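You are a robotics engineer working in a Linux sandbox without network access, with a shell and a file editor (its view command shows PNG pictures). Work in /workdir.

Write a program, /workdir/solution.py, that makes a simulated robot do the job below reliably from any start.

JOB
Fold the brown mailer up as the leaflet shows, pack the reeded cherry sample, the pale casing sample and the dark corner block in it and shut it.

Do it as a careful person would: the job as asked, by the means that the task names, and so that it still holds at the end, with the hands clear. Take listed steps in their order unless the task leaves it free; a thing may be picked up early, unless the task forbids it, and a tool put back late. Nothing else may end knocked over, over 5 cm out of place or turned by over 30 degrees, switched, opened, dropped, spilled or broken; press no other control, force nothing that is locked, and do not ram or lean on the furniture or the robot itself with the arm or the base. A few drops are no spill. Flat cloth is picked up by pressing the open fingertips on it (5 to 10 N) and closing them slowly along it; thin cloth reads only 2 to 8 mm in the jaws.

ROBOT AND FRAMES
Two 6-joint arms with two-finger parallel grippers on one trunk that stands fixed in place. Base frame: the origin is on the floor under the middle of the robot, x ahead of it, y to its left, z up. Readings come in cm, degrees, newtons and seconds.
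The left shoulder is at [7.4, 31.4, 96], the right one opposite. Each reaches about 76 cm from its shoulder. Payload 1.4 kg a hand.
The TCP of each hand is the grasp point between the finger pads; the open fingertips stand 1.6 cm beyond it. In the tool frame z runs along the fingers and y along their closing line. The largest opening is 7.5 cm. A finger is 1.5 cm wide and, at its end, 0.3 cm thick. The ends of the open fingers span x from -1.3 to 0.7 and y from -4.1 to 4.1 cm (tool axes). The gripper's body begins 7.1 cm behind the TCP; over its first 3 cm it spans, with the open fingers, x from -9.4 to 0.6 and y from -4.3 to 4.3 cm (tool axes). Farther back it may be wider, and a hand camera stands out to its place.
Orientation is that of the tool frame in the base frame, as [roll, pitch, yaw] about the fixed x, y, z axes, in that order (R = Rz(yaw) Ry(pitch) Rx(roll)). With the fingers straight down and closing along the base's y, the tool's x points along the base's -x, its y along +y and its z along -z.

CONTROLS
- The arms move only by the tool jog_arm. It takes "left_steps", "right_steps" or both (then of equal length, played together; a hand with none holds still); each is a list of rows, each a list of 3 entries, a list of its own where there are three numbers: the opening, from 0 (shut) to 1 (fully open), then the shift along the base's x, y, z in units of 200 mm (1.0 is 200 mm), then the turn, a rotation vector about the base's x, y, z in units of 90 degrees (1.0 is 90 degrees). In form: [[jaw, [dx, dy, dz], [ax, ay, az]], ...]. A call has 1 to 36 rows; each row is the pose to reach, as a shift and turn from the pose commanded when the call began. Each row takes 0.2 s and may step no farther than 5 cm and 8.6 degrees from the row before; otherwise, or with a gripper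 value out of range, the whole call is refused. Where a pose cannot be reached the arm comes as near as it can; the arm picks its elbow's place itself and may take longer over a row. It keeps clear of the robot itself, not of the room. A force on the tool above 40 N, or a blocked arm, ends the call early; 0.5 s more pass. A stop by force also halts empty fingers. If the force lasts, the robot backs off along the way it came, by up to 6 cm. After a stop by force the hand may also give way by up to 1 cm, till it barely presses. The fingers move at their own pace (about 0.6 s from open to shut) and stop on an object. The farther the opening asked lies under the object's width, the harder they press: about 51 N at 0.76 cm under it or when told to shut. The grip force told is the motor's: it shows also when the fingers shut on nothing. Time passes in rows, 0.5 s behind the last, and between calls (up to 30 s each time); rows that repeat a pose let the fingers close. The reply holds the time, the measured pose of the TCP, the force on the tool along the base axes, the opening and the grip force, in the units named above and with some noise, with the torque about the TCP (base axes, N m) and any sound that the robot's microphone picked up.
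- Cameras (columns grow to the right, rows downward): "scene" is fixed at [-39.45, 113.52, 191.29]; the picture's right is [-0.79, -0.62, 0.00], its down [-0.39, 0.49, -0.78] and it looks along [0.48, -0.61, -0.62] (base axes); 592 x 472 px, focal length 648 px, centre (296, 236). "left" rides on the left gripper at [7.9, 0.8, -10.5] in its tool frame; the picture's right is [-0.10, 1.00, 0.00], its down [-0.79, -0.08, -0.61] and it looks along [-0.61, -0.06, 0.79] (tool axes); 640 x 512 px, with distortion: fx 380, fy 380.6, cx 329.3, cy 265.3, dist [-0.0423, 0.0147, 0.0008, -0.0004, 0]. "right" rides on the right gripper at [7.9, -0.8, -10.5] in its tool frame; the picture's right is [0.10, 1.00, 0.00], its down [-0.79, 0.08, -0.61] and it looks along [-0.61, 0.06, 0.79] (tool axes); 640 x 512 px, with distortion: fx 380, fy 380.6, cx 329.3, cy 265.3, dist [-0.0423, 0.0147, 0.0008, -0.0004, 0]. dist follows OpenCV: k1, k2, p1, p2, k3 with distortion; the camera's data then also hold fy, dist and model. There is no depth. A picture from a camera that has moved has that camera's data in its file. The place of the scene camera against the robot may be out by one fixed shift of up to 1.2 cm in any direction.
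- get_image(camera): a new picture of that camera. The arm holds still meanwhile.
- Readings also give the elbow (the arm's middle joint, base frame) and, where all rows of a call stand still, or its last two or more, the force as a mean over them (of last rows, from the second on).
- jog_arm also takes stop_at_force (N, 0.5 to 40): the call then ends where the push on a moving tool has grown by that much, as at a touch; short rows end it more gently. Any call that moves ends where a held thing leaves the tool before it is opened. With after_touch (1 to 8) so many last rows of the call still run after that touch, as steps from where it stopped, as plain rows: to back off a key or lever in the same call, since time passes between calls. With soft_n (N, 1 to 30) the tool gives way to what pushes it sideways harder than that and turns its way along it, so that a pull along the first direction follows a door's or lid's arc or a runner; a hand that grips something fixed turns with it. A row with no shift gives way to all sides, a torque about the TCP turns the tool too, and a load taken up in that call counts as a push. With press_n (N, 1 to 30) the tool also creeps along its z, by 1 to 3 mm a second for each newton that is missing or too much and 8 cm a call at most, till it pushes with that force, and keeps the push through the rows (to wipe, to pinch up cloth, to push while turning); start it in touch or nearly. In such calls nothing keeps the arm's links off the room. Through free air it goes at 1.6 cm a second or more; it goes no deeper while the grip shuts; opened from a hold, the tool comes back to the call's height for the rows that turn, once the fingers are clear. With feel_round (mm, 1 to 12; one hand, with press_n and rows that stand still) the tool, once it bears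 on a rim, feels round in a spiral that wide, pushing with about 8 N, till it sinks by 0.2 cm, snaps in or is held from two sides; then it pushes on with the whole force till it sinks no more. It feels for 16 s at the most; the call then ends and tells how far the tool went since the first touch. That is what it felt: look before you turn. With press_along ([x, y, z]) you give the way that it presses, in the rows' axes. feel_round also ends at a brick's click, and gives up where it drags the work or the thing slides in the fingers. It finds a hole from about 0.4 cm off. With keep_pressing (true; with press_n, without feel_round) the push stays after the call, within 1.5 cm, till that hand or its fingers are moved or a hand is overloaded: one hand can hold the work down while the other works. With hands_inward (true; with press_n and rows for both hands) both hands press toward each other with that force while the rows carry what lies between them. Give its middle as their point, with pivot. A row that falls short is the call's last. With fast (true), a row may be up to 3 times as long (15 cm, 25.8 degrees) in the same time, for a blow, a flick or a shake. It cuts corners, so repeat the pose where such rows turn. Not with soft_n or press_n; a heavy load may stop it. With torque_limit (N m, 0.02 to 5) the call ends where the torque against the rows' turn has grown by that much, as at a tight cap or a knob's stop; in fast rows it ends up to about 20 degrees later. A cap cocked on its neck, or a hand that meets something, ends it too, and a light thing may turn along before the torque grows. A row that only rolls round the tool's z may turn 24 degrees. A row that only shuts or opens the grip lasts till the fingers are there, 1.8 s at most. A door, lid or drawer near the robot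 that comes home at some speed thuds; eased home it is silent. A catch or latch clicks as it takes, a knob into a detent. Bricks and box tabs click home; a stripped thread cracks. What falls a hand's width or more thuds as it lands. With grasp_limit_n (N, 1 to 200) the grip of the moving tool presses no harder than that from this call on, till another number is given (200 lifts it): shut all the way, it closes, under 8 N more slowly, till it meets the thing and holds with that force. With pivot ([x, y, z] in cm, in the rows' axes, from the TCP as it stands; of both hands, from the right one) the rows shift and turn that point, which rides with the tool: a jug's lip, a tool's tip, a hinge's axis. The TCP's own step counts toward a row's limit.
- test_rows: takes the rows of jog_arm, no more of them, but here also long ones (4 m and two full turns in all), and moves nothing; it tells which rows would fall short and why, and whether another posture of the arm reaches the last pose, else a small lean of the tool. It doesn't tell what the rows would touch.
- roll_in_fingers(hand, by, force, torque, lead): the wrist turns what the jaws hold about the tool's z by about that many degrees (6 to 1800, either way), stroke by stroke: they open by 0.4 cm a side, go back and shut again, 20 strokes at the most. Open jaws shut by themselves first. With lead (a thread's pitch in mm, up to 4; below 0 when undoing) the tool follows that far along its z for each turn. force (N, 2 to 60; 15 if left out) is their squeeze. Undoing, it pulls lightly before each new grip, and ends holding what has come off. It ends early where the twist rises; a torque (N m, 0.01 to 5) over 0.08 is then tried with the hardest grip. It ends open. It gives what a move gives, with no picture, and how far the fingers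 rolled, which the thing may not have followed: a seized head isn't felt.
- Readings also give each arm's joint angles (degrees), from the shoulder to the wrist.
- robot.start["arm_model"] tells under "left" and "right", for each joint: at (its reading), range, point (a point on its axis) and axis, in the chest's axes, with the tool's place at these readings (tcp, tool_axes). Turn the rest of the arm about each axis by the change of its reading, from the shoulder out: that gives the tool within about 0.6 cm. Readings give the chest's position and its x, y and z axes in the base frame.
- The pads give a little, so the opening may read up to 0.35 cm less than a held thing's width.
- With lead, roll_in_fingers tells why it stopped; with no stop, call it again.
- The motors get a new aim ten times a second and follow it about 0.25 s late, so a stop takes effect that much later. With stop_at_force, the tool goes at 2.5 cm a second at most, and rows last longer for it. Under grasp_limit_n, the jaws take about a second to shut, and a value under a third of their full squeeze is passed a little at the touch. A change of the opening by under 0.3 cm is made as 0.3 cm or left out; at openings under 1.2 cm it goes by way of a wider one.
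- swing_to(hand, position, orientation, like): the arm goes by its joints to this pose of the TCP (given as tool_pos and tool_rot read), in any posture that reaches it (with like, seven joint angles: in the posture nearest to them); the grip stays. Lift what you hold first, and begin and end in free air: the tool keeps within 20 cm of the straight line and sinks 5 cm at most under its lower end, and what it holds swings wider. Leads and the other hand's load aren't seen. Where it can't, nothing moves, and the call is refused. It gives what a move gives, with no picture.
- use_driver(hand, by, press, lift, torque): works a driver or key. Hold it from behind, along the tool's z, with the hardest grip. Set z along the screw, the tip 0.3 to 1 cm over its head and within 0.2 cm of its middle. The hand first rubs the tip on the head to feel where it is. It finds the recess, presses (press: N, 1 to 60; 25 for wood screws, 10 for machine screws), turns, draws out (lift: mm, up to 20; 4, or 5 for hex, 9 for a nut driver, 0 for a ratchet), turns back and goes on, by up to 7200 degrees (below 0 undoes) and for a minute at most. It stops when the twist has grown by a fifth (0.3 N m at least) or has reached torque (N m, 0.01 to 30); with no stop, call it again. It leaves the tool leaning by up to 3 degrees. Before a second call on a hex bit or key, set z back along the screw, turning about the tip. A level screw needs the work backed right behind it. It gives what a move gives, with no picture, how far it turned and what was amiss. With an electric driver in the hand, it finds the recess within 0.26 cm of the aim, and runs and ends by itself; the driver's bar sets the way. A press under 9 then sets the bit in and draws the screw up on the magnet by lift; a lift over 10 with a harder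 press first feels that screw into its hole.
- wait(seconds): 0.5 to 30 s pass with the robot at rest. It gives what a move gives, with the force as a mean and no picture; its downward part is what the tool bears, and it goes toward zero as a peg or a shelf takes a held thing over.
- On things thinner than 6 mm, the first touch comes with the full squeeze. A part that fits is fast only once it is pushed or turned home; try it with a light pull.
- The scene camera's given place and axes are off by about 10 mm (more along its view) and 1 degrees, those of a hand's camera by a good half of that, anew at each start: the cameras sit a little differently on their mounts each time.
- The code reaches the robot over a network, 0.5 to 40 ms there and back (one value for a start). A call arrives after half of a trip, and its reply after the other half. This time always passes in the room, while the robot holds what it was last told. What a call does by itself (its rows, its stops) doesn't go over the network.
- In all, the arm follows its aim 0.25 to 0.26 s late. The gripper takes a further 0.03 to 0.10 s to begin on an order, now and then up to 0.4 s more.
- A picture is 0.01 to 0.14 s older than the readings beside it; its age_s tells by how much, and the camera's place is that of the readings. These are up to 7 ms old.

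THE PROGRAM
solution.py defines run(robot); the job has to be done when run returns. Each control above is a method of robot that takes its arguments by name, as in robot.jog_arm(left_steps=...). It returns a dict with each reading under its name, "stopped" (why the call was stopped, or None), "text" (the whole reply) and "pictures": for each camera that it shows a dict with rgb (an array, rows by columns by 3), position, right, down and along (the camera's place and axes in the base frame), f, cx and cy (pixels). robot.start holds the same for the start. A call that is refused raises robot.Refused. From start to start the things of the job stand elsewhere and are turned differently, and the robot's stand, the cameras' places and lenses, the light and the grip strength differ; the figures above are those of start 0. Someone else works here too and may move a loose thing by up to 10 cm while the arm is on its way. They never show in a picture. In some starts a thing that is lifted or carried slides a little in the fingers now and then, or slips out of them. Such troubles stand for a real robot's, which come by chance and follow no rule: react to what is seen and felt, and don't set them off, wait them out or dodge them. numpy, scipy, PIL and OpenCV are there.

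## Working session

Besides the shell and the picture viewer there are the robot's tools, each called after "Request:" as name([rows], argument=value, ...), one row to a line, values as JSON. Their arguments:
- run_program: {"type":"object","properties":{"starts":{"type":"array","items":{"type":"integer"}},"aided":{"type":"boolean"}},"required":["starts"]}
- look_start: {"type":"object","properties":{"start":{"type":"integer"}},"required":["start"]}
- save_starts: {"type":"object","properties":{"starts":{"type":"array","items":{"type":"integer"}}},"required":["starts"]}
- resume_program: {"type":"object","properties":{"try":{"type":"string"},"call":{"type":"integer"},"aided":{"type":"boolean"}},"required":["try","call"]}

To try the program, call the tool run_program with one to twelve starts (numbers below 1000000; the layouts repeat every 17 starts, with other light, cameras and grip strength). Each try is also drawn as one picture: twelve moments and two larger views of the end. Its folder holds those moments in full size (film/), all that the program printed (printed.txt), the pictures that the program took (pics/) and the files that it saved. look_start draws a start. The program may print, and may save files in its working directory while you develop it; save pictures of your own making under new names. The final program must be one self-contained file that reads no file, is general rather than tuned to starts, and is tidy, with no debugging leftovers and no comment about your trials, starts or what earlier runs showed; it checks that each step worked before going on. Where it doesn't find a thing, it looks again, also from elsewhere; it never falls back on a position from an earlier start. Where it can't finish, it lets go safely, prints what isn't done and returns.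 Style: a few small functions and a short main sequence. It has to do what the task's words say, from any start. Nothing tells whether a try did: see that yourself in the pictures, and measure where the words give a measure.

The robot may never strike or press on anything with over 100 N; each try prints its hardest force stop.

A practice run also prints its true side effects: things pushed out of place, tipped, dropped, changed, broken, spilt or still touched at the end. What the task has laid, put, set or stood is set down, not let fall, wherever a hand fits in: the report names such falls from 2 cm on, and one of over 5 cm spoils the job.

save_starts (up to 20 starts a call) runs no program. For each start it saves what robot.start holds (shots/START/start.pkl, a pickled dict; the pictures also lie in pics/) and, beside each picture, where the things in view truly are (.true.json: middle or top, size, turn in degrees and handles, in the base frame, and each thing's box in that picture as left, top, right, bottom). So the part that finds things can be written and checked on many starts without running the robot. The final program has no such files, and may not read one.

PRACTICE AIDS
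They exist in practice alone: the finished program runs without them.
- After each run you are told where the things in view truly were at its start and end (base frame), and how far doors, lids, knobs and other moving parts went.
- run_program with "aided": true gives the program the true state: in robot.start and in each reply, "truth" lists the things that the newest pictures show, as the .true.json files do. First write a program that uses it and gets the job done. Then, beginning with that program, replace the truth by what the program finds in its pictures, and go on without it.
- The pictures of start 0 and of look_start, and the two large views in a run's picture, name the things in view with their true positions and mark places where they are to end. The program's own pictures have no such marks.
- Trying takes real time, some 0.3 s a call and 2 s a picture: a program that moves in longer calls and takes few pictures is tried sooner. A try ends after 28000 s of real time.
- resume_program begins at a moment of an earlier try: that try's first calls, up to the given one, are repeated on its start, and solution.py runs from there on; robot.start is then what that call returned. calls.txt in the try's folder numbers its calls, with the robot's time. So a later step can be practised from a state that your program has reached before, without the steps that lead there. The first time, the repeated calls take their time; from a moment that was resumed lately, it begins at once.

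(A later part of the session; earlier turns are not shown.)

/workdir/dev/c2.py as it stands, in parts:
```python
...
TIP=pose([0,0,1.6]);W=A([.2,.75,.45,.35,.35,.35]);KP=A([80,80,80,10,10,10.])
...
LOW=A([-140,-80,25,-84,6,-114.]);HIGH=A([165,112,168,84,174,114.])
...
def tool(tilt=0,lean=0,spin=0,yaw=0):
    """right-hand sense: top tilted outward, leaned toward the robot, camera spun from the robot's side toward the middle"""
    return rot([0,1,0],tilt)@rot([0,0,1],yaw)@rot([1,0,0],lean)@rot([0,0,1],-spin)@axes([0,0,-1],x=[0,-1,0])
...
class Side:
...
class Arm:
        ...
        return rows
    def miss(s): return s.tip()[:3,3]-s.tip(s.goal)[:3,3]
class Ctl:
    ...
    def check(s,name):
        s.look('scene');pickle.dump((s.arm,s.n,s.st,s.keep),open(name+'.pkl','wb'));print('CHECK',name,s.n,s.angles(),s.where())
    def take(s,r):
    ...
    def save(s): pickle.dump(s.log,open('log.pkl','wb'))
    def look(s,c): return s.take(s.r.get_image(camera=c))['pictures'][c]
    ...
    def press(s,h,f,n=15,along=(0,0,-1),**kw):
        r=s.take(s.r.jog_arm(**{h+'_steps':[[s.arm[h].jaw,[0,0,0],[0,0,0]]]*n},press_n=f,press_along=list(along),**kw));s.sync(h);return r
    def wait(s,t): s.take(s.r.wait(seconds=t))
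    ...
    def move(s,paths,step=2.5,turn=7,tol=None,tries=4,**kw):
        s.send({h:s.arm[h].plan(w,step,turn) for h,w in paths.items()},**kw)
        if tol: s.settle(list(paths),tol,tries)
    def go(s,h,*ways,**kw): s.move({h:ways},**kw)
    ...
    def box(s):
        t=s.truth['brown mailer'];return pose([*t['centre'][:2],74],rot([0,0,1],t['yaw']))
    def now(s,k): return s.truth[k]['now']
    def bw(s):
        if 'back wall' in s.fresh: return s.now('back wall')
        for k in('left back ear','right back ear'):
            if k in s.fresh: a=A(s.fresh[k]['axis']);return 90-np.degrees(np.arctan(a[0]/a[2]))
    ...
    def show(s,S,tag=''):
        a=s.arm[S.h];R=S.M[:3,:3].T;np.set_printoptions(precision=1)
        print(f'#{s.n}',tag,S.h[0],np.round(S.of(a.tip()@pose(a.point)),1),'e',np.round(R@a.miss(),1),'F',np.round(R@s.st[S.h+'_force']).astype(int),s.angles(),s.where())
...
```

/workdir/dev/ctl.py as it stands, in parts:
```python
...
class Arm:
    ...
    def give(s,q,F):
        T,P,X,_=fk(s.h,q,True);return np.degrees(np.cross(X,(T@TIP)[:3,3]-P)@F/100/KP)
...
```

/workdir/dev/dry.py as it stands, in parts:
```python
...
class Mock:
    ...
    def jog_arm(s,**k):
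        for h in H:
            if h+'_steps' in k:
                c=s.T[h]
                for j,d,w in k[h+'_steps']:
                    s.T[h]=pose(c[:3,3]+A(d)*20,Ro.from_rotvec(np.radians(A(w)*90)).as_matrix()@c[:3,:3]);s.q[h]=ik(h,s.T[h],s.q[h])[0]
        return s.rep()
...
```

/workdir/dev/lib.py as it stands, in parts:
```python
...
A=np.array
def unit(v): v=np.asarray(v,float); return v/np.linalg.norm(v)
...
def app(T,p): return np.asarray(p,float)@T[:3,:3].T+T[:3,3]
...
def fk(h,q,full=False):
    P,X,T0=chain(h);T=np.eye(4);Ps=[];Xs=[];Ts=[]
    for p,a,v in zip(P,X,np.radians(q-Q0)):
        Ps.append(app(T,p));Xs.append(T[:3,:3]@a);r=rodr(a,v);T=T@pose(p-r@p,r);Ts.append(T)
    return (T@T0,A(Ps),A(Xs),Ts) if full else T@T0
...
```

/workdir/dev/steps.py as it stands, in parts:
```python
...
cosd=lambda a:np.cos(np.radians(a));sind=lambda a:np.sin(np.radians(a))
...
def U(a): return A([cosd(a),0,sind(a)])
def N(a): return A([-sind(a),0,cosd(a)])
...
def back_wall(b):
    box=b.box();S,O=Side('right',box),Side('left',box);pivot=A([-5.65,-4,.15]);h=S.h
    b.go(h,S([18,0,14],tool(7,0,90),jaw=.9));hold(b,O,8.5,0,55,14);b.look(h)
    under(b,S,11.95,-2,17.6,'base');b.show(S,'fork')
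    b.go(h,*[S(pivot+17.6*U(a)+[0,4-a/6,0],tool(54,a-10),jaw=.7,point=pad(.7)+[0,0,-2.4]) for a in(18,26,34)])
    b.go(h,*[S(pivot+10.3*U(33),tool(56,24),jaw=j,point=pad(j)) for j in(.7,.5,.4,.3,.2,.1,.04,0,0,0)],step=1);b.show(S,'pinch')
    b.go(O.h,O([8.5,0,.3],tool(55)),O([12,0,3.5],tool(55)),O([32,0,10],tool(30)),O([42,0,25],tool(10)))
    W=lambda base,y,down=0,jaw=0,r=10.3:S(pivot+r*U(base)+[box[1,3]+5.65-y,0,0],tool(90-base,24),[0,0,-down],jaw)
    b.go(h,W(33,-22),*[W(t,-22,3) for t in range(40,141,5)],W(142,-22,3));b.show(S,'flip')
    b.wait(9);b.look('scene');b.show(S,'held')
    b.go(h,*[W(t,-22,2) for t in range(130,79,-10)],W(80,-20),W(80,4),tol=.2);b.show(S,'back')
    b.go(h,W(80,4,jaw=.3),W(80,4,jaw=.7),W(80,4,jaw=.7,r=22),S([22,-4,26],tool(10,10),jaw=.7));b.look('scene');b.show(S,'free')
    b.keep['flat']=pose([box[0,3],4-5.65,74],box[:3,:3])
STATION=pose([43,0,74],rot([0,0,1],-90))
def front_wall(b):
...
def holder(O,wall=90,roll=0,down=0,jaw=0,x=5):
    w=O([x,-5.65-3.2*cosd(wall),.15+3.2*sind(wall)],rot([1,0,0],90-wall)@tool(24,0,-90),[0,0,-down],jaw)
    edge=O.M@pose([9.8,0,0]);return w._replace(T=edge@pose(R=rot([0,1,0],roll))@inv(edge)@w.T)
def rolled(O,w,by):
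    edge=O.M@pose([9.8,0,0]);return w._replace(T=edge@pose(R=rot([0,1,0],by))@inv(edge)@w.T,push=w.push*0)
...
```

```bash
cd /workdir
cat runs/040_start16/solution.py | head -30; grep -A3 -B3 CHECK runs/040_start16/printed.txt | cut -c1-180
cat > solution.py <<'E'
import sys; sys.path.insert(0,'/workdir/dev')
from steps import *
def run(robot):
    b=Ctl(robot,resume='040_start16/sq');h='right'
    b.look('left');b.look('scene');S=Side(h,b.box());a=b.arm[h]
    def see(t): b.see(S,f"{t} {b.st[h+'_opening']}",('left','scene'));print('   ',b.bw())
    P=lambda z,gap,f=0,lean=50,fx=0:S([9.48,-2.5,z],tool(0,lean),[fx,0,-f],gap/7.5,A([.6,0,-8.7]))
    try:
        a.bias*=0
        b.go(h,S([9.45,.5,2],tool(0,30),jaw=1.9/7.5),P(8,1.9),tol=.2);see('lean')
        b.go(h,P(7,1.9),P(6.8,1.9,6),step=.3)
        b.go(h,*[P(6.8,0,6)]*8,grasp_limit_n=6);see('light');b.check('light')
        for f,n in((15,15),(22,15),(30,30),(30,36),(30,36),(30,36),(30,36)):
            r=b.take(robot.jog_arm(right_steps=[[0,[0,0,0],[0,0,0]]]*n,press_n=f,press_along=[0,0,-1],keep_pressing=True));see(f)
            if 'heard' in r: break
        b.check('locked')
    except Trouble as e: print('TROUBLE',e)
    b.save()
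E
```

```text
import sys; sys.path.insert(0,'/workdir/dev')
from steps import *
def run(robot):
    b=Ctl(robot,resume='039_start16/x');h='right';L=25
    O=Side('left',STATION);S=Side('right',STATION)
    def see(t): b.see(S,f"{t} {b.st[h+'_opening']} {'CLICK' if 'click' in b.last['text'] else ''}",('left',))
    def a(x,z,tilt,gap,f=0): return S([x,.5,z],tool(tilt,L),[0,0,-f],jaw=gap/7.5,point=pad(gap/7.5))
    def c(gap,f=4): return S([9.4,.5,1.8],tool(0,L),[0,0,-f],jaw=gap/7.5)
    try:
        b.go(h,a(19,7,45,5.5),a(16,5,45,5.5),a(13,4.2,45,5.5),a(9.7,4.2,45,5.5),step=1)
        b.go(h,a(9.7,3.8,25,5),a(9.7,2.8,10,4.5,2),a(9.7,1.8,0,3.5,4),a(9.7,1.8,0,2.5,4),step=1,turn=4);see(0)
        b.go(h,c(1.5),c(.8),c(0),c(0));see('first');b.check('sq')
        b.wait(20);see('creep')
        for g in(1.6,2.2,3):
            for i in range(2):
                for k in range(3):b.go(h,c(g),c(g),c(0),c(0))
                see(g)
        b.go(h,c(0,20),c(0,20));b.wait(5);see('down');b.go(h,c(0))
        b.go(h,S([9.5,.5,2.5],tool(0,L),jaw=.6),S([9.5,-2,10],tool(0,L),jaw=.6),S([20,-2,16],tool(20,L),jaw=.5));b.see(S,'free');b.check('x')
    except Trouble as e: print('TROUBLE',e)
    b.save()
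#117 0 2.75  r [9.6 0.2 1.9] e [-0.1 -0.3  0.1] F [0 2 5] bw=76 fw=91 rbe=89 rfe=90 riw=116 row=90 rwt=42 box[43.5, 0.0, 74.2] y-89 t0
#119 first 0.82  r [9.4 0.3 1.8] e [ 0.  -0.2 -0. ] F [-1  2  3] bw=76 fw=91 rbe=90 rfe=90 riw=125 row=90 rwt=54 box[43.5, 0.0, 74.2] y-89 t0
CHECK sq 120 bw=76 fw=91 rbe=90 rfe=90 riw=124 row=90 rwt=55 box[43.5, 0.0, 74.2] y-89 t0
#122 creep 0.82  r [9.4 0.3 1.8] e [ 0.  -0.2 -0. ] F [0 1 5] bw=81 fw=91 rbe=90 rfe=90 riw=122 row=90 rwt=58 box[43.5, 0.0, 74.2] y-89 t0
#126 1.6 0.82  r [ 9.6 -0.3  0.7] e [ 0.2 -0.8 -1.1] F [ 0  0 -1] bw=81 fw=91 rbe=90 rfe=90 riw=122 row=90 rwt=57 box[43.5, -0.1, 74.2] y-89 t0
#130 1.6 0.82  r [ 9.7 -0.4  0.6] e [ 0.3 -0.9 -1.2] F [-1  0  0] bw=81 fw=91 rbe=90 rfe=90 riw=122 row=90 rwt=57 box[43.5, -0.2, 74.2] y-89 t0
--
#146 3 0.82  r [ 9.9 -0.5  0.6] e [ 0.5 -1.  -1.2] F [-1  2  0] bw=82 fw=91 rbe=90 rfe=90 riw=123 row=90 rwt=57 box[43.4, -0.3, 74.2] y-89 t1
#149 down 0.82  r [ 9.8 -1.1  0.1] e [ 0.4 -1.6 -1.7] F [-2  2 11] bw=82 fw=91 rbe=90 rfe=90 riw=121 row=90 rwt=59 box[43.3, -0.3, 74.2] y-89 t0
#154 free r [19.8 -2.  15.7] e [-0.2  0.  -0.3] F [-1  0 -2] bw=78 fw=91 riw=73 rwt=31 box[43.4, -0.5, 74.3] y-89 t1
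CHECK x 155 bw=78 fw=91 riw=73 rwt=31 box[43.4, -0.5, 74.3] y-89 t1
```

Request:
resume_program(try="040_start16", call=120, aided=true)

```text
start 16: the program ran to its end; ended at 283 s after 37 calls; force stops 0; side effects: sample box front is still touched; sample box right side is still touched; sample box right inner is still touched; picture: runs/055_start16/film.png
truly, at the start (base frame, cm): brown mailer middle [41.6, -4.5, 74.1], turned -86.0 degrees; reeded cherry sample middle [33.2, 26.8, 74.9], turned 104.0 degrees; brown mailer inside top [42.0, -4.5, 74.3], turned -86.0 degrees; pale casing sample middle [57.8, 17.8, 74.9], turned -105.0 degrees; dark corner block middle [48.6, -40.5, 74.9], turned -137.0 degrees; brown mailer right front ear middle [33.8, -17.1, 74.1], turned to -0.0 degrees (shut 90.0, open 0.0); brown mailer right outer wall middle [42.5, -17.5, 74.1], turned to -0.0 degrees (shut 90.0, open 0.0); brown mailer right wall top middle [42.8, -20.9, 74.1], turned to 0.0 degrees (shut 90.0, open 0.0); brown mailer right inner wall middle [43.1, -24.4, 74.1], turned to 0.0 degrees (shut 90.0, open 0.0); brown mailer front wall middle [32.8, -5.2, 74.1], turned to 0.0 degrees (shut 90.0, open 0.0); brown mailer right back ear middle [51.1, -15.8, 74.1], turned to 0.0 degrees (shut 90.0, open 0.0); brown mailer left front ear middle [32.0, 6.8, 74.1], turned to -0.0 degrees (shut 90.0, open 0.0); brown mailer left inner wall middle [40.1, 15.4, 74.1], turned to 0.0 degrees (shut 90.0, open 0.0); brown mailer left wall top middle [40.3, 11.9, 74.1], turned to 0.0 degrees (shut 90.0, open 0.0); brown mailer left outer wall middle [40.6, 8.5, 74.1], turned to -0.0 degrees (shut 90.0, open 0.0); brown mailer back wall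 middle [50.4, -3.8, 74.1], turned to -0.0 degrees (shut 90.0, open 0.0)
truly, at the end (base frame, cm): brown mailer middle [51.6, 2.7, 75.1], turned -81.0 degrees; reeded cherry sample middle [32.8, 28.1, 74.9], turned 114.0 degrees; brown mailer inside top [52.0, 2.8, 75.2], turned -81.0 degrees; dark corner block middle [48.6, -40.5, 74.9], turned -137.0 degrees; brown mailer right inner wall middle [52.8, -6.6, 78.1], turned to 119.4 degrees (shut 90.0, open 0.0); brown mailer right outer wall middle [52.9, -7.1, 77.7], turned to 90.4 degrees (shut 90.0, open 0.0); brown mailer right wall top middle [52.6, -7.0, 81.0], turned to 60.2 degrees (shut 90.0, open 0.0); brown mailer right front ear middle [49.2, -7.4, 77.6], turned to 90.0 degrees (shut 90.0, open 0.0); brown mailer right back ear middle [56.4, -6.3, 78.1], turned to 90.0 degrees (shut 90.0, open 0.0); brown mailer left front ear middle [43.5, 13.5, 78.2], turned to 0.1 degrees (shut 90.0, open 0.0); brown mailer front wall middle [45.3, 1.6, 77.7], turned to 81.5 degrees (shut 90.0, open 0.0); brown mailer left outer wall middle [49.6, 15.6, 75.8], turned to 0.4 degrees (shut 90.0, open 0.0); brown mailer right lid wing middle [59.7, -7.8, 86.7], turned to 1.0 degrees (shut 90.0, open 0.0); brown mailer back wall middle [57.4, 3.5, 78.6], turned to 81.6 degrees (shut 90.0, open 0.0); brown mailer left back ear middle [55.5, 15.3, 79.1], turned to 0.1 degrees (shut 90.0, open 0.0); brown mailer lid middle [58.1, 3.1, 87.2], turned to 0.3 degrees (shut 90.0, open 0.0)
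truly, parts that move: brown mailer right front ear turns from 90 (shut) to 0 (open) degrees: -0 at the start, -0 to 121.7 on the way, 90 at the end; brown mailer right outer wall turns from 90 (shut) to 0 (open) degrees: -0 at the start, -0.8 to 90.5 on the way, 90.4 at the end; brown mailer right wall top turns from 90 (shut) to 0 (open) degrees: 0 at the start, 0 to 64.5 on the way, 60.2 at the end; brown mailer right inner wall turns from 90 (shut) to 0 (open) degrees: 0 at the start, 0 to 124.9 on the way, 119.4 at the end; brown mailer front wall turns from 90 (shut) to 0 (open) degrees: 0 at the start, -1.4 to 91.5 on the way, 81.5 at the end; brown mailer right back ear turns from 90 (shut) to 0 (open) degrees: 0 at the start, 0 to 138.1 on the way, 90 at the end; brown mailer left front ear turns from 90 (shut) to 0 (open) degrees: -0 at the start, -0 to 0.1 on the way, 0.1 at the end; brown mailer left inner wall turns from 90 (shut) to 0 (open) degrees: 0 at the start, 0 to 1.1 on the way, 1.1 at the end
#129 lean 1.9 r [ 9.3 -2.6  7.9] e [-0.2 -0.1 -0.1] F [-2 -4  0] bw=79 fw=82 rbe=90 rfe=90 riw=121 row=90 rwt=46 box[47.5, 0.2, 74.5] y-86 t2
    79.4
  left tool 130 1
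#134 light 1.02 r [ 9.5 -1.8  7.1] e [0.2 0.9 0.6] F [-3  0  3] bw=81 fw=81 rbe=90 rfe=90 riw=122 row=90 rwt=56 box[48.1, 0.0, 74.4] y-86 t2
    80.6
CHECK light 135 bw=81 fw=81 rbe=90 rfe=90 riw=121 row=90 rwt=57 box[48.1, 0.0, 74.4] y-86 t2
#138 15 0.99 r [ 9.  -1.3  6.4] e [-0.4  1.6  0.2] F [ 2 -8 18] bw=81 fw=81 rbe=90 rfe=90 riw=120 row=90 rwt=60 box[48.8, 0.8, 74.5] y-86 t2
    81.0
#141 22 1.02 r [ 8.7 -0.7  6.3] e [-0.8  2.4  0.4] F [  3 -11  23] bw=81 fw=81 rbe=90 rfe=90 riw=120 row=90 rwt=60 box[49.3, 1.2, 74.5] y-84 t2
    81.2
#144 30 1.12 r [7.9 0.8 5.9] e [-1.8  4.2  0.7] F [  6 -15  30] bw=81 fw=82 rbe=90 rfe=90 riw=119 row=90 rwt=60 box[50.7, 2.2, 74.8] y-82 t3
    81.4
#147 30 1.22 r [7.8 1.  5.7] e [-1.9  4.5  0.6] F [  6 -17  32] bw=82 fw=82 rbe=90 rfe=90 riw=119 row=90 rwt=60 box[51.0, 2.4, 74.9] y-82 t4
    81.5
#150 30 1.22 r [7.7 1.2 5.5] e [-2.   4.7  0.5] F [  6 -15  32] bw=82 fw=82 rbe=90 rfe=90 riw=119 row=90 rwt=60 box[51.2, 2.5, 75.0] y-82 t5
    81.6
#153 30 1.33 r [7.5 1.4 5.4] e [-2.1  5.   0.5] F [  5 -14  30] bw=82 fw=82 rbe=90 rfe=90 riw=119 row=90 rwt=60 box[51.5, 2.7, 75.0] y-81 t5
    81.6
#156 30 1.33 r [7.5 1.6 5.4] e [-2.2  5.1  0.6] F [  5 -14  32] bw=82 fw=82 rbe=90 rfe=90 riw=119 row=90 rwt=60 box[51.6, 2.7, 75.1] y-81 t5
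    81.6
CHECK locked 157 bw=82 fw=82 rbe=90 rfe=90 riw=119 row=90 rwt=60 box[51.6, 2.7, 75.1] y-81 t5
```

```bash
cd /workdir
cat > solution.py <<'E'
import sys; sys.path.insert(0,'/workdir/dev')
from steps import *
def run(robot):
    b=Ctl(robot,resume='040_start16/sq');h='right'
    b.look('left');b.look('scene');S=Side(h,b.box());a=b.arm[h]
    def see(t): b.see(S,f"{t} {b.st[h+'_opening']}",('left',));print('   ',round(b.bw(),1),b.now('right wall top'),b.st[h+'_moment'])
    P=lambda z,gap,f=0,lean=47,fx=0:S([9.48,-2.5,z],tool(0,lean),[fx,0,-f],gap/7.5,A([.6,0,-8.7]))
    try:
        b.wait(30);see('sq')
        w=S([9.45,.5,2],tool(0,25),jaw=1.9/7.5);b.go(h,*[w]*5);a.bias*=0
        b.go(h,P(8,1.9),tol=.2);see('lean')
        b.go(h,P(7,1.9),P(6.8,1.9,6),step=.3)
        b.go(h,*[P(6.8,0,6)]*8,grasp_limit_n=6);see('light');b.check('light')
        for f in range(9,43,3):
            b.go(h,P(6.8,0,f),P(6.8,0,f))
            if f>17 and f%2==0: see(f)
            if b.st[h+'_force'][2]>33: break
        b.check('pressed')
        for i in range(6):
            b.wait(30);see('wait')
            if b.now('right wall top')>85: break
        b.check('locked')
    except Trouble as e: print('TROUBLE',e)
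    b.save()
E
```

```text
(no output)
```

Request:
resume_program(try="040_start16", call=120, aided=true)

```text
start 16: the program ran to its end; ended at 278 s after 27 calls; force stops 0; side effects: sample box front is still touched; sample box right side is still touched; sample box right inner is still touched; sample box right roll is still touched; picture: runs/056_start16/film.png
truly, at the start (base frame, cm): brown mailer middle [41.6, -4.5, 74.1], turned -86.0 degrees; reeded cherry sample middle [33.2, 26.8, 74.9], turned 104.0 degrees; brown mailer inside top [42.0, -4.5, 74.3], turned -86.0 degrees; pale casing sample middle [57.8, 17.8, 74.9], turned -105.0 degrees; dark corner block middle [48.6, -40.5, 74.9], turned -137.0 degrees; brown mailer right front ear middle [33.8, -17.1, 74.1], turned to -0.0 degrees (shut 90.0, open 0.0); brown mailer right outer wall middle [42.5, -17.5, 74.1], turned to -0.0 degrees (shut 90.0, open 0.0); brown mailer right wall top middle [42.8, -20.9, 74.1], turned to 0.0 degrees (shut 90.0, open 0.0); brown mailer right inner wall middle [43.1, -24.4, 74.1], turned to 0.0 degrees (shut 90.0, open 0.0); brown mailer front wall middle [32.8, -5.2, 74.1], turned to 0.0 degrees (shut 90.0, open 0.0); brown mailer right back ear middle [51.1, -15.8, 74.1], turned to 0.0 degrees (shut 90.0, open 0.0); brown mailer left front ear middle [32.0, 6.8, 74.1], turned to -0.0 degrees (shut 90.0, open 0.0); brown mailer left inner wall middle [40.1, 15.4, 74.1], turned to 0.0 degrees (shut 90.0, open 0.0); brown mailer left wall top middle [40.3, 11.9, 74.1], turned to 0.0 degrees (shut 90.0, open 0.0); brown mailer left outer wall middle [40.6, 8.5, 74.1], turned to -0.0 degrees (shut 90.0, open 0.0); brown mailer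 back wall middle [50.4, -3.8, 74.1], turned to -0.0 degrees (shut 90.0, open 0.0)
truly, at the end (base frame, cm): brown mailer middle [44.4, 0.0, 74.2], turned -88.0 degrees; reeded cherry sample middle [32.8, 28.1, 74.9], turned 114.0 degrees; brown mailer inside top [44.8, 0.0, 74.4], turned -88.0 degrees; dark corner block middle [48.6, -40.5, 74.9], turned -137.0 degrees; brown mailer right back ear middle [48.2, -9.4, 77.5], turned to 89.9 degrees (shut 90.0, open 0.0); brown mailer right outer wall middle [44.7, -9.8, 77.3], turned to 90.4 degrees (shut 90.0, open 0.0); brown mailer right inner wall middle [44.6, -9.2, 77.7], turned to 119.5 degrees (shut 90.0, open 0.0); brown mailer right wall top middle [44.6, -9.5, 80.6], turned to 60.1 degrees (shut 90.0, open 0.0); brown mailer right front ear middle [41.5, -9.6, 77.2], turned to 89.9 degrees (shut 90.0, open 0.0); brown mailer left front ear middle [38.4, 11.8, 77.3], turned to 0.1 degrees (shut 90.0, open 0.0); brown mailer front wall middle [38.7, -0.2, 77.3], turned to 89.4 degrees (shut 90.0, open 0.0); brown mailer left outer wall middle [44.0, 13.0, 74.3], turned to 0.4 degrees (shut 90.0, open 0.0); brown mailer right lid wing middle [52.0, -10.9, 85.9], turned to 1.0 degrees (shut 90.0, open 0.0); brown mailer back wall middle [50.5, 0.1, 77.4], turned to 81.7 degrees (shut 90.0, open 0.0); brown mailer left back ear middle [50.1, 12.1, 77.3], turned to 0.1 degrees (shut 90.0, open 0.0); brown mailer lid middle [51.7, 0.1, 85.9], turned to 0.2 degrees (shut 90.0, open 0.0)
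truly, parts that move: brown mailer right front ear turns from 90 (shut) to 0 (open) degrees: -0 at the start, -0 to 89.9 on the way, 89.9 at the end; brown mailer right outer wall turns from 90 (shut) to 0 (open) degrees: -0 at the start, -0 to 90.5 on the way, 90.4 at the end; brown mailer right wall top turns from 90 (shut) to 0 (open) degrees: 0 at the start, 0 to 60.1 on the way, 60.1 at the end; brown mailer right inner wall turns from 90 (shut) to 0 (open) degrees: 0 at the start, 0 to 124.5 on the way, 119.5 at the end; brown mailer front wall turns from 90 (shut) to 0 (open) degrees: 0 at the start, 0 to 91.2 on the way, 89.4 at the end; brown mailer right back ear turns from 90 (shut) to 0 (open) degrees: 0 at the start, 0 to 90 on the way, 89.9 at the end; brown mailer left front ear turns from 90 (shut) to 0 (open) degrees: -0 at the start, -0 to 0.1 on the way, 0.1 at the end; brown mailer left inner wall turns from 90 (shut) to 0 (open) degrees: 0 at the start, 0 to 0 on the way, 0 at the end
#124 sq 0.82 r [ 9.4 -0.4  1.8] e [ 0.  -0.2  0. ] F [0 1 5] bw=81 fw=91 rbe=90 rfe=90 riw=121 row=90 rwt=58 box[43.5, 0.0, 74.1] y-89 t0
    81.3 58.2 [-0.01, 0.14, 0.04]
#131 lean 1.84 r [ 9.4 -2.6  8. ] e [-0.1 -0.   0.1] F [ 0 -1 -1] bw=81 fw=89 rbe=90 rfe=90 riw=119 row=90 rwt=49 box[44.3, -0.2, 74.2] y-88 t1
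    81.3 49.3 [0.01, 0.03, 0.09]
#134 light 0.85 r [ 9.6 -2.3  7.1] e [0.1 0.3 0.4] F [-1  0 10] bw=81 fw=89 rbe=90 rfe=90 riw=120 row=90 rwt=60 box[44.4, 0.0, 74.2] y-88 t0
    81.4 59.6 [-0.09, 0.87, 0.08]
CHECK light 135 bw=81 fw=89 rbe=90 rfe=90 riw=120 row=90 rwt=60 box[44.4, 0.0, 74.2] y-88 t0
#140 18 0.85 r [ 9.5 -2.5  6.8] e [ 0. -0.  0.] F [ 2 -4 18] bw=82 fw=89 rbe=90 rfe=90 riw=120 row=90 rwt=60 box[44.4, 0.0, 74.2] y-88 t0
    81.6 60.0 [0.08, 0.49, 0.25]
#143 24 0.85 r [ 9.5 -2.7  6.7] e [ 0.1 -0.2 -0.1] F [-2 -1 19] bw=82 fw=89 rbe=90 rfe=90 riw=120 row=90 rwt=60 box[44.4, 0.0, 74.2] y-88 t0
    81.6 60.1 [-0.04, 0.47, 0.07]
#146 30 0.85 r [ 9.6 -2.8  6.4] e [ 0.1 -0.4 -0.4] F [-3 -2 23] bw=82 fw=89 rbe=90 rfe=90 riw=120 row=90 rwt=60 box[44.4, 0.0, 74.2] y-88 t0
    81.7 60.1 [-0.06, 0.47, 0.09]
TROUBLE call 147: stopped in row 2 (right hand): the arm was blocked; the commanded pose is now the measured one
```

```bash
cd /workdir
python - <<'E'
s=open('/workdir/dev/c2.py').read()
s=s.replace("""    def miss(s):""","""    def give(s,f):
        T,P,X,_=fk(s.h,s.q,True);J=np.cross(X,app(T@TIP,s.point)-P).T;return J@(J.T@f/100/KP)
    def miss(s):""")
open('/workdir/dev/c2.py','w').write(s)
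E
cat > solution.py <<'E'
import sys; sys.path.insert(0,'/workdir/dev')
from steps import *
def run(robot):
    b=Ctl(robot,resume='056_start16/light');h='right'
    b.look('left');b.look('scene');S=Side(h,b.box());a=b.arm[h]
    def see(t): b.see(S,f"{t} {b.st[h+'_opening']}",('left',));print('   ',round(b.bw(),2),b.now('right wall top'),b.st[h+'_moment'],b.st[h+'_tool_rot'])
    P=lambda z,gap,f=0,lean=52,fx=0:S([9.48,-2.5,z],tool(0,lean),[fx,0,-f],gap/7.5,A([.6,0,-8.7]))
    try:
        b.go(h,P(7,0,6),P(7,0,10),turn=2);see('lean')
        d=a.give(A([0,0,-1.]));print(d*10);d=unit(d)
        for f,n in((15,15),(22,15),(30,30),(30,36)):
            r=b.take(robot.jog_arm(right_steps=[[0,[0,0,0],[0,0,0]]]*n,press_n=f,press_along=list(d),keep_pressing=True));see(f)
        b.check('pressed')
        for i in range(6):
            b.wait(30);see('wait')
            if b.now('right wall top')>85: break
        b.check('locked')
    except Trouble as e: print('TROUBLE',e)
    b.save()
E
```

```text
(no output)
```

Request:
resume_program(try="056_start16", call=135, aided=true)

```text
start 16: the program ran to its end; ended at 443 s after 26 calls; force stops 2, the hardest at 43 N; side effects: sample box front is still touched; sample box right side is still touched; sample box right inner is still touched; sample box right roll is still touched; picture: runs/057_start16/film.png
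truly, at the start (base frame, cm): brown mailer middle [41.6, -4.5, 74.1], turned -86.0 degrees; reeded cherry sample middle [33.2, 26.8, 74.9], turned 104.0 degrees; brown mailer inside top [42.0, -4.5, 74.3], turned -86.0 degrees; pale casing sample middle [57.8, 17.8, 74.9], turned -105.0 degrees; dark corner block middle [48.6, -40.5, 74.9], turned -137.0 degrees; brown mailer right front ear middle [33.8, -17.1, 74.1], turned to -0.0 degrees (shut 90.0, open 0.0); brown mailer right outer wall middle [42.5, -17.5, 74.1], turned to -0.0 degrees (shut 90.0, open 0.0); brown mailer right wall top middle [42.8, -20.9, 74.1], turned to 0.0 degrees (shut 90.0, open 0.0); brown mailer right inner wall middle [43.1, -24.4, 74.1], turned to 0.0 degrees (shut 90.0, open 0.0); brown mailer front wall middle [32.8, -5.2, 74.1], turned to 0.0 degrees (shut 90.0, open 0.0); brown mailer right back ear middle [51.1, -15.8, 74.1], turned to 0.0 degrees (shut 90.0, open 0.0); brown mailer left front ear middle [32.0, 6.8, 74.1], turned to -0.0 degrees (shut 90.0, open 0.0); brown mailer left inner wall middle [40.1, 15.4, 74.1], turned to 0.0 degrees (shut 90.0, open 0.0); brown mailer left wall top middle [40.3, 11.9, 74.1], turned to 0.0 degrees (shut 90.0, open 0.0); brown mailer left outer wall middle [40.6, 8.5, 74.1], turned to -0.0 degrees (shut 90.0, open 0.0); brown mailer back wall middle [50.4, -3.8, 74.1], turned to -0.0 degrees (shut 90.0, open 0.0)
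truly, at the end (base frame, cm): brown mailer middle [47.8, -1.3, 77.2], turned -93.0 degrees; brown mailer inside top [48.1, -1.3, 77.5], turned -93.0 degrees; pale casing sample middle [57.6, 20.7, 74.9], turned -109.0 degrees; dark corner block middle [48.6, -40.5, 74.9], turned -137.0 degrees; brown mailer right back ear middle [49.3, -11.3, 80.5], turned to 89.5 degrees (shut 90.0, open 0.0); brown mailer right outer wall middle [46.0, -11.3, 79.1], turned to 89.9 degrees (shut 90.0, open 0.0); brown mailer right inner wall middle [46.0, -10.7, 79.4], turned to 110.4 degrees (shut 90.0, open 0.0); brown mailer right wall top middle [44.9, -11.2, 82.1], turned to 69.7 degrees (shut 90.0, open 0.0); brown mailer right front ear middle [43.3, -10.7, 77.8], turned to 89.5 degrees (shut 90.0, open 0.0); brown mailer left front ear middle [42.2, 10.9, 79.3], turned to 0.1 degrees (shut 90.0, open 0.0); brown mailer front wall middle [41.5, -1.0, 78.1], turned to 91.4 degrees (shut 90.0, open 0.0); brown mailer left outer wall middle [48.6, 11.6, 78.6], turned to 0.3 degrees (shut 90.0, open 0.0); brown mailer right lid wing middle [49.5, -13.8, 89.5], turned to 0.8 degrees (shut 90.0, open 0.0); brown mailer back wall middle [52.3, -2.1, 82.3], turned to 82.5 degrees (shut 90.0, open 0.0); brown mailer left wall top middle [48.8, 15.1, 79.0], turned to 0.9 degrees (shut 90.0, open 0.0); brown mailer left back ear middle [53.0, 9.8, 83.4], turned to 0.1 degrees (shut 90.0, open 0.0)
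truly, parts that move: brown mailer right front ear turns from 90 (shut) to 0 (open) degrees: -0 at the start, -0 to 89.9 on the way, 89.5 at the end; brown mailer right outer wall turns from 90 (shut) to 0 (open) degrees: -0 at the start, -0 to 90.5 on the way, 89.9 at the end; brown mailer right wall top turns from 90 (shut) to 0 (open) degrees: 0 at the start, 0 to 70.5 on the way, 69.7 at the end; brown mailer right inner wall turns from 90 (shut) to 0 (open) degrees: 0 at the start, 0 to 124.5 on the way, 110.4 at the end; brown mailer front wall turns from 90 (shut) to 0 (open) degrees: 0 at the start, 0 to 91.4 on the way, 91.4 at the end; brown mailer right back ear turns from 90 (shut) to 0 (open) degrees: 0 at the start, 0 to 90 on the way, 89.5 at the end; brown mailer left front ear turns from 90 (shut) to 0 (open) degrees: -0 at the start, -0 to 0.1 on the way, 0.1 at the end; brown mailer left inner wall turns from 90 (shut) to 0 (open) degrees: 0 at the start, 0 to 0 on the way, 0 at the end
#139 lean 0.85 r [ 9.6 -3.4  7. ] e [ 0.2 -1.2 -0.3] F [-3 -4 20] bw=82 fw=90 rbe=90 rfe=90 riw=119 row=90 rwt=60 box[44.3, 0.0, 74.3] y-88 t1
    81.5 60.3 [-0.37, 2.63, -0.59] [173.6, 52.9, 174.6]
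[-2.6 -1.7 -3.5]
#141 15 0.85 r [ 9.6 -3.5  7. ] e [ 0.1 -1.2 -0.3] F [-4 -4 21] bw=82 fw=90 rbe=90 rfe=90 riw=119 row=90 rwt=61 box[44.4, 0.0, 74.3] y-88 t2
    81.7 60.9 [-0.44, 2.61, -0.53] [173.2, 53.6, 174.5]
#143 22 0.85 r [ 9.6 -3.7  6.9] e [ 0.1 -1.2 -0.2] F [-3 -5 32] bw=82 fw=91 rbe=90 rfe=90 riw=117 row=90 rwt=63 box[44.4, 0.0, 74.6] y-87 t4
    81.8 62.7 [-0.98, 4.16, -0.94] [171.3, 55.6, 172.9]
#145 30 0.85 r [ 9.7 -3.8  7.4] e [ 0.3 -1.1  0.7] F [ 0 -2  9] bw=82 fw=91 rbe=90 rfe=90 riw=116 row=90 rwt=64 box[44.7, -0.2, 74.9] y-89 t6
    81.9 64.2 [-0.37, 1.98, -0.52] [168.9, 57.7, 169.6]
#147 30 0.88 r [10.2 -4.3  6.6] e [ 0.8 -0.7  1.7] F [-2 -4 33] bw=82 fw=91 rbe=90 rfe=90 riw=111 row=90 rwt=69 box[46.3, -0.5, 76.6] y-90 t19
    82.3 69.2 [-1.35, 4.83, -1.07] [148.7, 68.3, 149.4]
CHECK pressed 148 bw=82 fw=91 rbe=90 rfe=90 riw=111 row=90 rwt=69 box[46.3, -0.5, 76.6] y-90 t19
#150 wait 0.88 r [10.6 -3.9  7.4] e [ 1.5 -0.1  3.2] F [-1  1 10] bw=82 fw=91 rbe=90 rfe=90 riw=110 row=90 rwt=70 box[47.3, -1.2, 77.1] y-92 t23
    82.5 70.5 [-0.32, 2.31, -0.63] [139.5, 71.3, 138.3]
#152 wait 0.88 r [10.7 -3.6  7.4] e [1.7 0.1 3.2] F [1 3 8] bw=82 fw=91 rbe=90 rfe=90 riw=110 row=90 rwt=70 box[47.6, -1.4, 77.2] y-93 t23
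    82.5 70.0 [-0.16, 2.38, -0.28] [139.7, 71.2, 138.2]
#154 wait 0.88 r [10.8 -3.6  7.4] e [1.7 0.1 3.2] F [1 4 8] bw=82 fw=91 rbe=90 rfe=90 riw=110 row=90 rwt=70 box[47.7, -1.3, 77.2] y-93 t22
    82.5 69.8 [-0.19, 2.4, -0.21] [139.6, 71.1, 138.3]
#156 wait 0.88 r [10.8 -3.5  7.4] e [1.7 0.2 3.2] F [1 4 8] bw=82 fw=91 rbe=90 rfe=90 riw=110 row=90 rwt=70 box[47.8, -1.3, 77.2] y-93 t22
    82.5 69.8 [-0.15, 2.4, -0.14] [139.5, 71.0, 138.3]
#158 wait 0.88 r [10.8 -3.5  7.4] e [1.7 0.2 3.2] F [1 3 8] bw=82 fw=91 rbe=90 rfe=90 riw=110 row=90 rwt=70 box[47.8, -1.3, 77.2] y-93 t22
    82.5 69.7 [-0.13, 2.35, -0.16] [139.5, 70.9, 138.3]
#160 wait 0.88 r [10.7 -3.5  7.4] e [1.6 0.2 3.1] F [1 4 9] bw=82 fw=91 rbe=90 rfe=90 riw=110 row=90 rwt=70 box[47.8, -1.3, 77.2] y-93 t22
    82.5 69.7 [-0.16, 2.42, -0.1] [139.4, 70.9, 138.2]
CHECK locked 161 bw=82 fw=91 rbe=90 rfe=90 riw=110 row=90 rwt=70 box[47.8, -1.3, 77.2] y-93 t22
```

```bash
cd /workdir
cat >> dev/steps.py <<'E'
def ear(b,S,end,back=78):
    h=S.h;arm=b.arm[h];arm.bias*=0
    def at(a,r=3.6,z=3.1,lean=None,f=0):
        wall=back if end>0 else 90;tilt=45 if end>0 else np.interp(a,[45,110],[15,40])
        if lean is None: lean=np.interp(a,[0,45,85],[10,25,45]) if end>0 else 25-max(0,a)*10/145
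        return S([9.5+r*cosd(a)+.5*sind(a),end*(5.65+z/np.tan(np.radians(wall))-r*sind(a)+.6*cosd(a)),z],tool(tilt,lean),[-f*sind(a),-f*end*cosd(a),0])
    b.go(h,*([at(0,14,12,15),at(-20,7,4,10),at(-28)] if end>0 else [at(-30,5,11),at(-32)]),tol=.3)
    for ts in((0,15,30,45,60,75),(90,105,120),(135,150)):
        b.go(h,*[at(t,f=min(2,t/30)) for t in ts],step=1,tol=.3)
    b.wait(9);b.see(S,'held',(OTHER[h],'scene'));arm.bias*=0
    b.go(h,at(120),at(90),at(70),at(60,5,10));b.see(S,'ear')
def prefold(b,S,O,grip):
    h=S.h;b.arm[h].bias*=0
    b.move({O.h:[rolled(O,grip,8)],h:[S([27,0,10],tool(45,25)),S([27,0,1.2],tool(55,25))]},tol=.3)
    b.go(h,S([20.5,0,1.2],tool(55,25)),step=1)
    arc=lambda a,f=0:S(A([16.12,0,.15])+4.5*U(a)-.35*N(a),tool(55-max(0,a-110)*.4,25),f*N(a))
    b.move({O.h:[rolled(O,grip,8),rolled(O,grip,4),grip],h:[arc(a) for a in(20,35,50)]},step=1);b.see(S,'50',(O.h,'scene'))
    for ts in((70,90,110),(125,140,152)): b.go(h,*[arc(a,3) for a in ts],step=1,tol=.3)
    b.wait(9);b.see(S,'held',(O.h,'scene'));b.arm[h].bias*=0
    b.go(h,arc(130),arc(100),arc(80),S([22,0,10],tool(35,25)));b.see(S,'strip')
E
cat > solution.py <<'E'
import sys; sys.path.insert(0,'/workdir/dev')
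from steps import *
def run(robot):
    b=Ctl(robot,resume='035_start16/o2');h='right'
    b.look('scene');box=b.box();S=Side(h,box);O=Side('left',STATION);grip=holder(O,90,0,4)
    try:
        ear(b,S,1);b.check('bear')
        prefold(b,S,O,grip);b.check('pre')
        S=Side(h,b.box());ear(b,S,-1);b.check('ears')
    except Trouble as e: print('TROUBLE',e)
    b.save()
E
python dev/dry.py 035_start16/o2 2>&1 | tail -8
```

```text
dry done
```

Request:
resume_program(try="035_start16", call=55, aided=true)

```text
start 16: the program ran to its end; ended at 218 s after 62 calls; force stops 0; side effects: sample box front is still touched; picture: runs/058_start16/film.png
truly, at the start (base frame, cm): brown mailer middle [41.6, -4.5, 74.1], turned -86.0 degrees; reeded cherry sample middle [33.2, 26.8, 74.9], turned 104.0 degrees; brown mailer inside top [42.0, -4.5, 74.3], turned -86.0 degrees; pale casing sample middle [57.8, 17.8, 74.9], turned -105.0 degrees; dark corner block middle [48.6, -40.5, 74.9], turned -137.0 degrees; brown mailer right front ear middle [33.8, -17.1, 74.1], turned to -0.0 degrees (shut 90.0, open 0.0); brown mailer right outer wall middle [42.5, -17.5, 74.1], turned to -0.0 degrees (shut 90.0, open 0.0); brown mailer right wall top middle [42.8, -20.9, 74.1], turned to 0.0 degrees (shut 90.0, open 0.0); brown mailer right inner wall middle [43.1, -24.4, 74.1], turned to 0.0 degrees (shut 90.0, open 0.0); brown mailer front wall middle [32.8, -5.2, 74.1], turned to 0.0 degrees (shut 90.0, open 0.0); brown mailer right back ear middle [51.1, -15.8, 74.1], turned to 0.0 degrees (shut 90.0, open 0.0); brown mailer left front ear middle [32.0, 6.8, 74.1], turned to -0.0 degrees (shut 90.0, open 0.0); brown mailer left inner wall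 middle [40.1, 15.4, 74.1], turned to 0.0 degrees (shut 90.0, open 0.0); brown mailer left wall top middle [40.3, 11.9, 74.1], turned to 0.0 degrees (shut 90.0, open 0.0); brown mailer left outer wall middle [40.6, 8.5, 74.1], turned to -0.0 degrees (shut 90.0, open 0.0); brown mailer back wall middle [50.4, -3.8, 74.1], turned to -0.0 degrees (shut 90.0, open 0.0)
truly, at the end (base frame, cm): brown mailer middle [43.6, -0.9, 74.1], turned -89.0 degrees; reeded cherry sample middle [32.8, 28.1, 74.9], turned 114.0 degrees; brown mailer inside top [44.0, -0.9, 74.3], turned -89.0 degrees; pale casing sample middle [57.6, 20.7, 74.9], turned -109.0 degrees; dark corner block middle [48.6, -40.5, 74.9], turned -137.0 degrees; brown mailer left front ear middle [37.8, 11.1, 77.2], turned to 0.1 degrees (shut 90.0, open 0.0); brown mailer front wall middle [37.9, -0.9, 77.3], turned to 88.7 degrees (shut 90.0, open 0.0); brown mailer right inner wall middle [43.8, -17.3, 77.9], turned to 1.0 degrees (shut 90.0, open 0.0); brown mailer right front ear middle [40.5, -10.4, 77.2], turned to 90.9 degrees (shut 90.0, open 0.0); brown mailer left outer wall middle [43.5, 12.1, 74.2], turned to 0.6 degrees (shut 90.0, open 0.0); brown mailer right back ear middle [48.5, -10.7, 78.0], turned to 80.7 degrees (shut 90.0, open 0.0); brown mailer right outer wall middle [43.8, -13.9, 74.1], turned to -0.0 degrees (shut 90.0, open 0.0); brown mailer right wall top middle [43.8, -17.0, 74.5], turned to 84.7 degrees (shut 90.0, open 0.0); brown mailer left wall top middle [43.5, 15.6, 74.2], turned to 1.2 degrees (shut 90.0, open 0.0); brown mailer right lid wing middle [54.8, -11.8, 84.7], turned to 0.2 degrees (shut 90.0, open 0.0); brown mailer left back ear middle [50.5, 11.2, 76.8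], turned to 0.1 degrees (shut 90.0, open 0.0)
truly, parts that move: brown mailer right front ear turns from 90 (shut) to 0 (open) degrees: -0 at the start, -0 to 153 on the way, 90.9 at the end; brown mailer right outer wall turns from 90 (shut) to 0 (open) degrees: -0 at the start, -1.7 to 2.6 on the way, -0 at the end; brown mailer right wall top turns from 90 (shut) to 0 (open) degrees: 0 at the start, 0 to 145.8 on the way, 84.7 at the end; brown mailer right inner wall turns from 90 (shut) to 0 (open) degrees: 0 at the start, 0 to 13.9 on the way, 1 at the end; brown mailer front wall turns from 90 (shut) to 0 (open) degrees: 0 at the start, 0 to 92 on the way, 88.7 at the end; brown mailer right back ear turns from 90 (shut) to 0 (open) degrees: 0 at the start, 0 to 136.2 on the way, 80.7 at the end; brown mailer left front ear turns from 90 (shut) to 0 (open) degrees: -0 at the start, -0 to 0.1 on the way, 0.1 at the end; brown mailer left inner wall turns from 90 (shut) to 0 (open) degrees: 0 at the start, 0 to 0 on the way, -0 at the end
#73 held r [6.6 4.2 3.3] e [0.  0.3 0.2] F [ 1 -1 -2] bw=62 fw=92 rbe=136 box[42.1, 0.4, 74.1] y-88 t0
#77 ear r [12.5  3.9  9.8] e [ 0.   0.1 -0.2] F [ 0  0 -3] bw=62 fw=92 rbe=81 box[42.1, 0.4, 74.1] y-88 t0
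CHECK bear 78 bw=62 fw=92 rbe=81 box[42.1, 0.4, 74.1] y-88 t0
#86 50 r [19.6 -0.   2.9] e [ 0.3 -0.  -0.5] F [ 3  2 -4] bw=63 fw=89 rbe=81 riw=14 row=3 rwt=25 box[43.5, -1.0, 74.4] y-89 t1
#97 held r [12.4  0.   2.5] e [ 0.  0. -0.] F [ 1 -1  0] bw=63 fw=89 rbe=86 riw=7 rwt=144 box[43.5, -0.9, 74.2] y-90 t0
#101 strip r [21.7  0.1  9.9] e [-0.3  0.1 -0.1] F [ 1  2 -3] bw=63 fw=89 rbe=81 rwt=86 box[43.5, -0.9, 74.2] y-90 t0
CHECK pre 102 bw=63 fw=89 rbe=81 rwt=86 box[43.5, -0.9, 74.2] y-90 t0
#112 held r [ 6.7 -3.4  3. ] e [ 0.1 -0.1 -0.1] F [ 1  3 -2] bw=63 fw=89 rbe=81 rfe=153 rwt=86 box[43.6, -0.9, 74.1] y-89 t0
#116 ear r [12.4 -1.7 10. ] e [-0.  -0.1 -0. ] F [-1 -1 -3] fw=89 rbe=81 rfe=91 rwt=85 box[43.6, -0.9, 74.1] y-89 t0
CHECK ears 117 fw=89 rbe=81 rfe=91 rwt=85 box[43.6, -0.9, 74.1] y-89 t0
```

```bash
cd /workdir
python - <<'E'
s=open('/workdir/dev/steps.py').read()
s=s.replace("""    W=lambda base,y,down=0,jaw=0,r=10.3:S(pivot+r*U(base)+[box[1,3]+5.65-y,0,0],tool(90-base,24),[0,0,-down],jaw)
    b.go(h,W(33,-22),*[W(t,-22,3) for t in range(40,141,5)],W(142,-22,3));b.show(S,'flip')
    b.wait(9);b.look('scene');b.show(S,'held')
    b.go(h,*[W(t,-22,2) for t in range(130,79,-10)],W(80,-20),W(80,4),tol=.2);b.show(S,'back')""","""    W=lambda base,y,down=0,jaw=0,r=10.3:S(pivot+(r-4.5)*U(base)+[box[1,3]+5.65-y,2,0],tool(90-base,24),[0,0,-down],jaw,[0,0,4.93])
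    b.go(h,W(33,-24),*[W(t,-24,3) for t in range(40,131,5)],W(136,-24,6),W(141,-24,10));b.show(S,'flip')
    b.wait(25);b.look('scene');b.show(S,'held')
    b.go(h,*[W(t,-24,2) for t in range(130,79,-10)],W(80,-20),W(80,4),tol=.2);b.show(S,'back')""")
s=s.replace("""    def at(a,r=3.6,z=3.1,lean=None,f=0):
        wall=back if end>0 else 90;tilt=45 if end>0 else np.interp(a,[45,110],[15,40])
        if lean is None: lean=np.interp(a,[0,45,85],[10,25,45]) if end>0 else 25-max(0,a)*10/145
        return S([9.5+r*cosd(a)+.5*sind(a),end*(5.65+z/np.tan(np.radians(wall))-r*sind(a)+.6*cosd(a)),z],tool(tilt,lean),[-f*sind(a),-f*end*cosd(a),0])""","""    def at(a,r=4,z=None,lean=None,f=0):
        wall=back if end>0 else 90;tilt=45 if end>0 else np.interp(a,[45,110],[15,40]);d=r*sind(a)-.6*cosd(a)
        if z is None: z=np.interp(a,[30,90],[3,1.6]) if end>0 else 3
        if lean is None: lean=np.interp(a,[0,45,85],[10,25,45]) if end>0 else 25-max(0,a)*10/145
        return S([9.5+r*cosd(a)+.5*sind(a),end*(5.65+z*cosd(wall)-d*sind(wall)),z*sind(wall)+d*cosd(wall)],tool(tilt,lean),[-f*sind(a),-f*end*cosd(a),0])""")
s=s.replace("""        b.go(h,*[at(t,f=min(2,t/30)) for t in ts],step=1,tol=.3)
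    b.wait(9);b.see(S,'held',(OTHER[h],'scene'));arm.bias*=0""","""        b.go(h,*[at(t,f=min(2,t/30)) for t in ts],step=1,tol=.3);b.see(S,ts[-1],('scene',))
    b.wait(9);b.see(S,'held',(OTHER[h],'scene'));arm.bias*=0""")
open('/workdir/dev/steps.py','w').write(s)
E
cat > solution.py <<'E'
import sys; sys.path.insert(0,'/workdir/dev')
from steps import *
def run(robot):
    b=Ctl(robot,resume='033_start16/o1');h='right'
    try:
        back_wall(b);b.check('ell');front_wall(b);b.check('o2')
        box=b.box();S=Side(h,box);O=Side('left',STATION);grip=holder(O,90,0,4)
        ear(b,S,1,75);b.check('bear')
        prefold(b,S,O,grip);b.check('pre')
        S=Side(h,b.box());ear(b,S,-1);b.check('ears')
    except Trouble as e: print('TROUBLE',e)
    b.save()
E
python dev/dry.py 033_start16/o1 2>&1 | tail -8
```

```text
under 0
0.0
  near left 0.15 [ 60.  59.  42.  84. 125.  55.]
dry done
```

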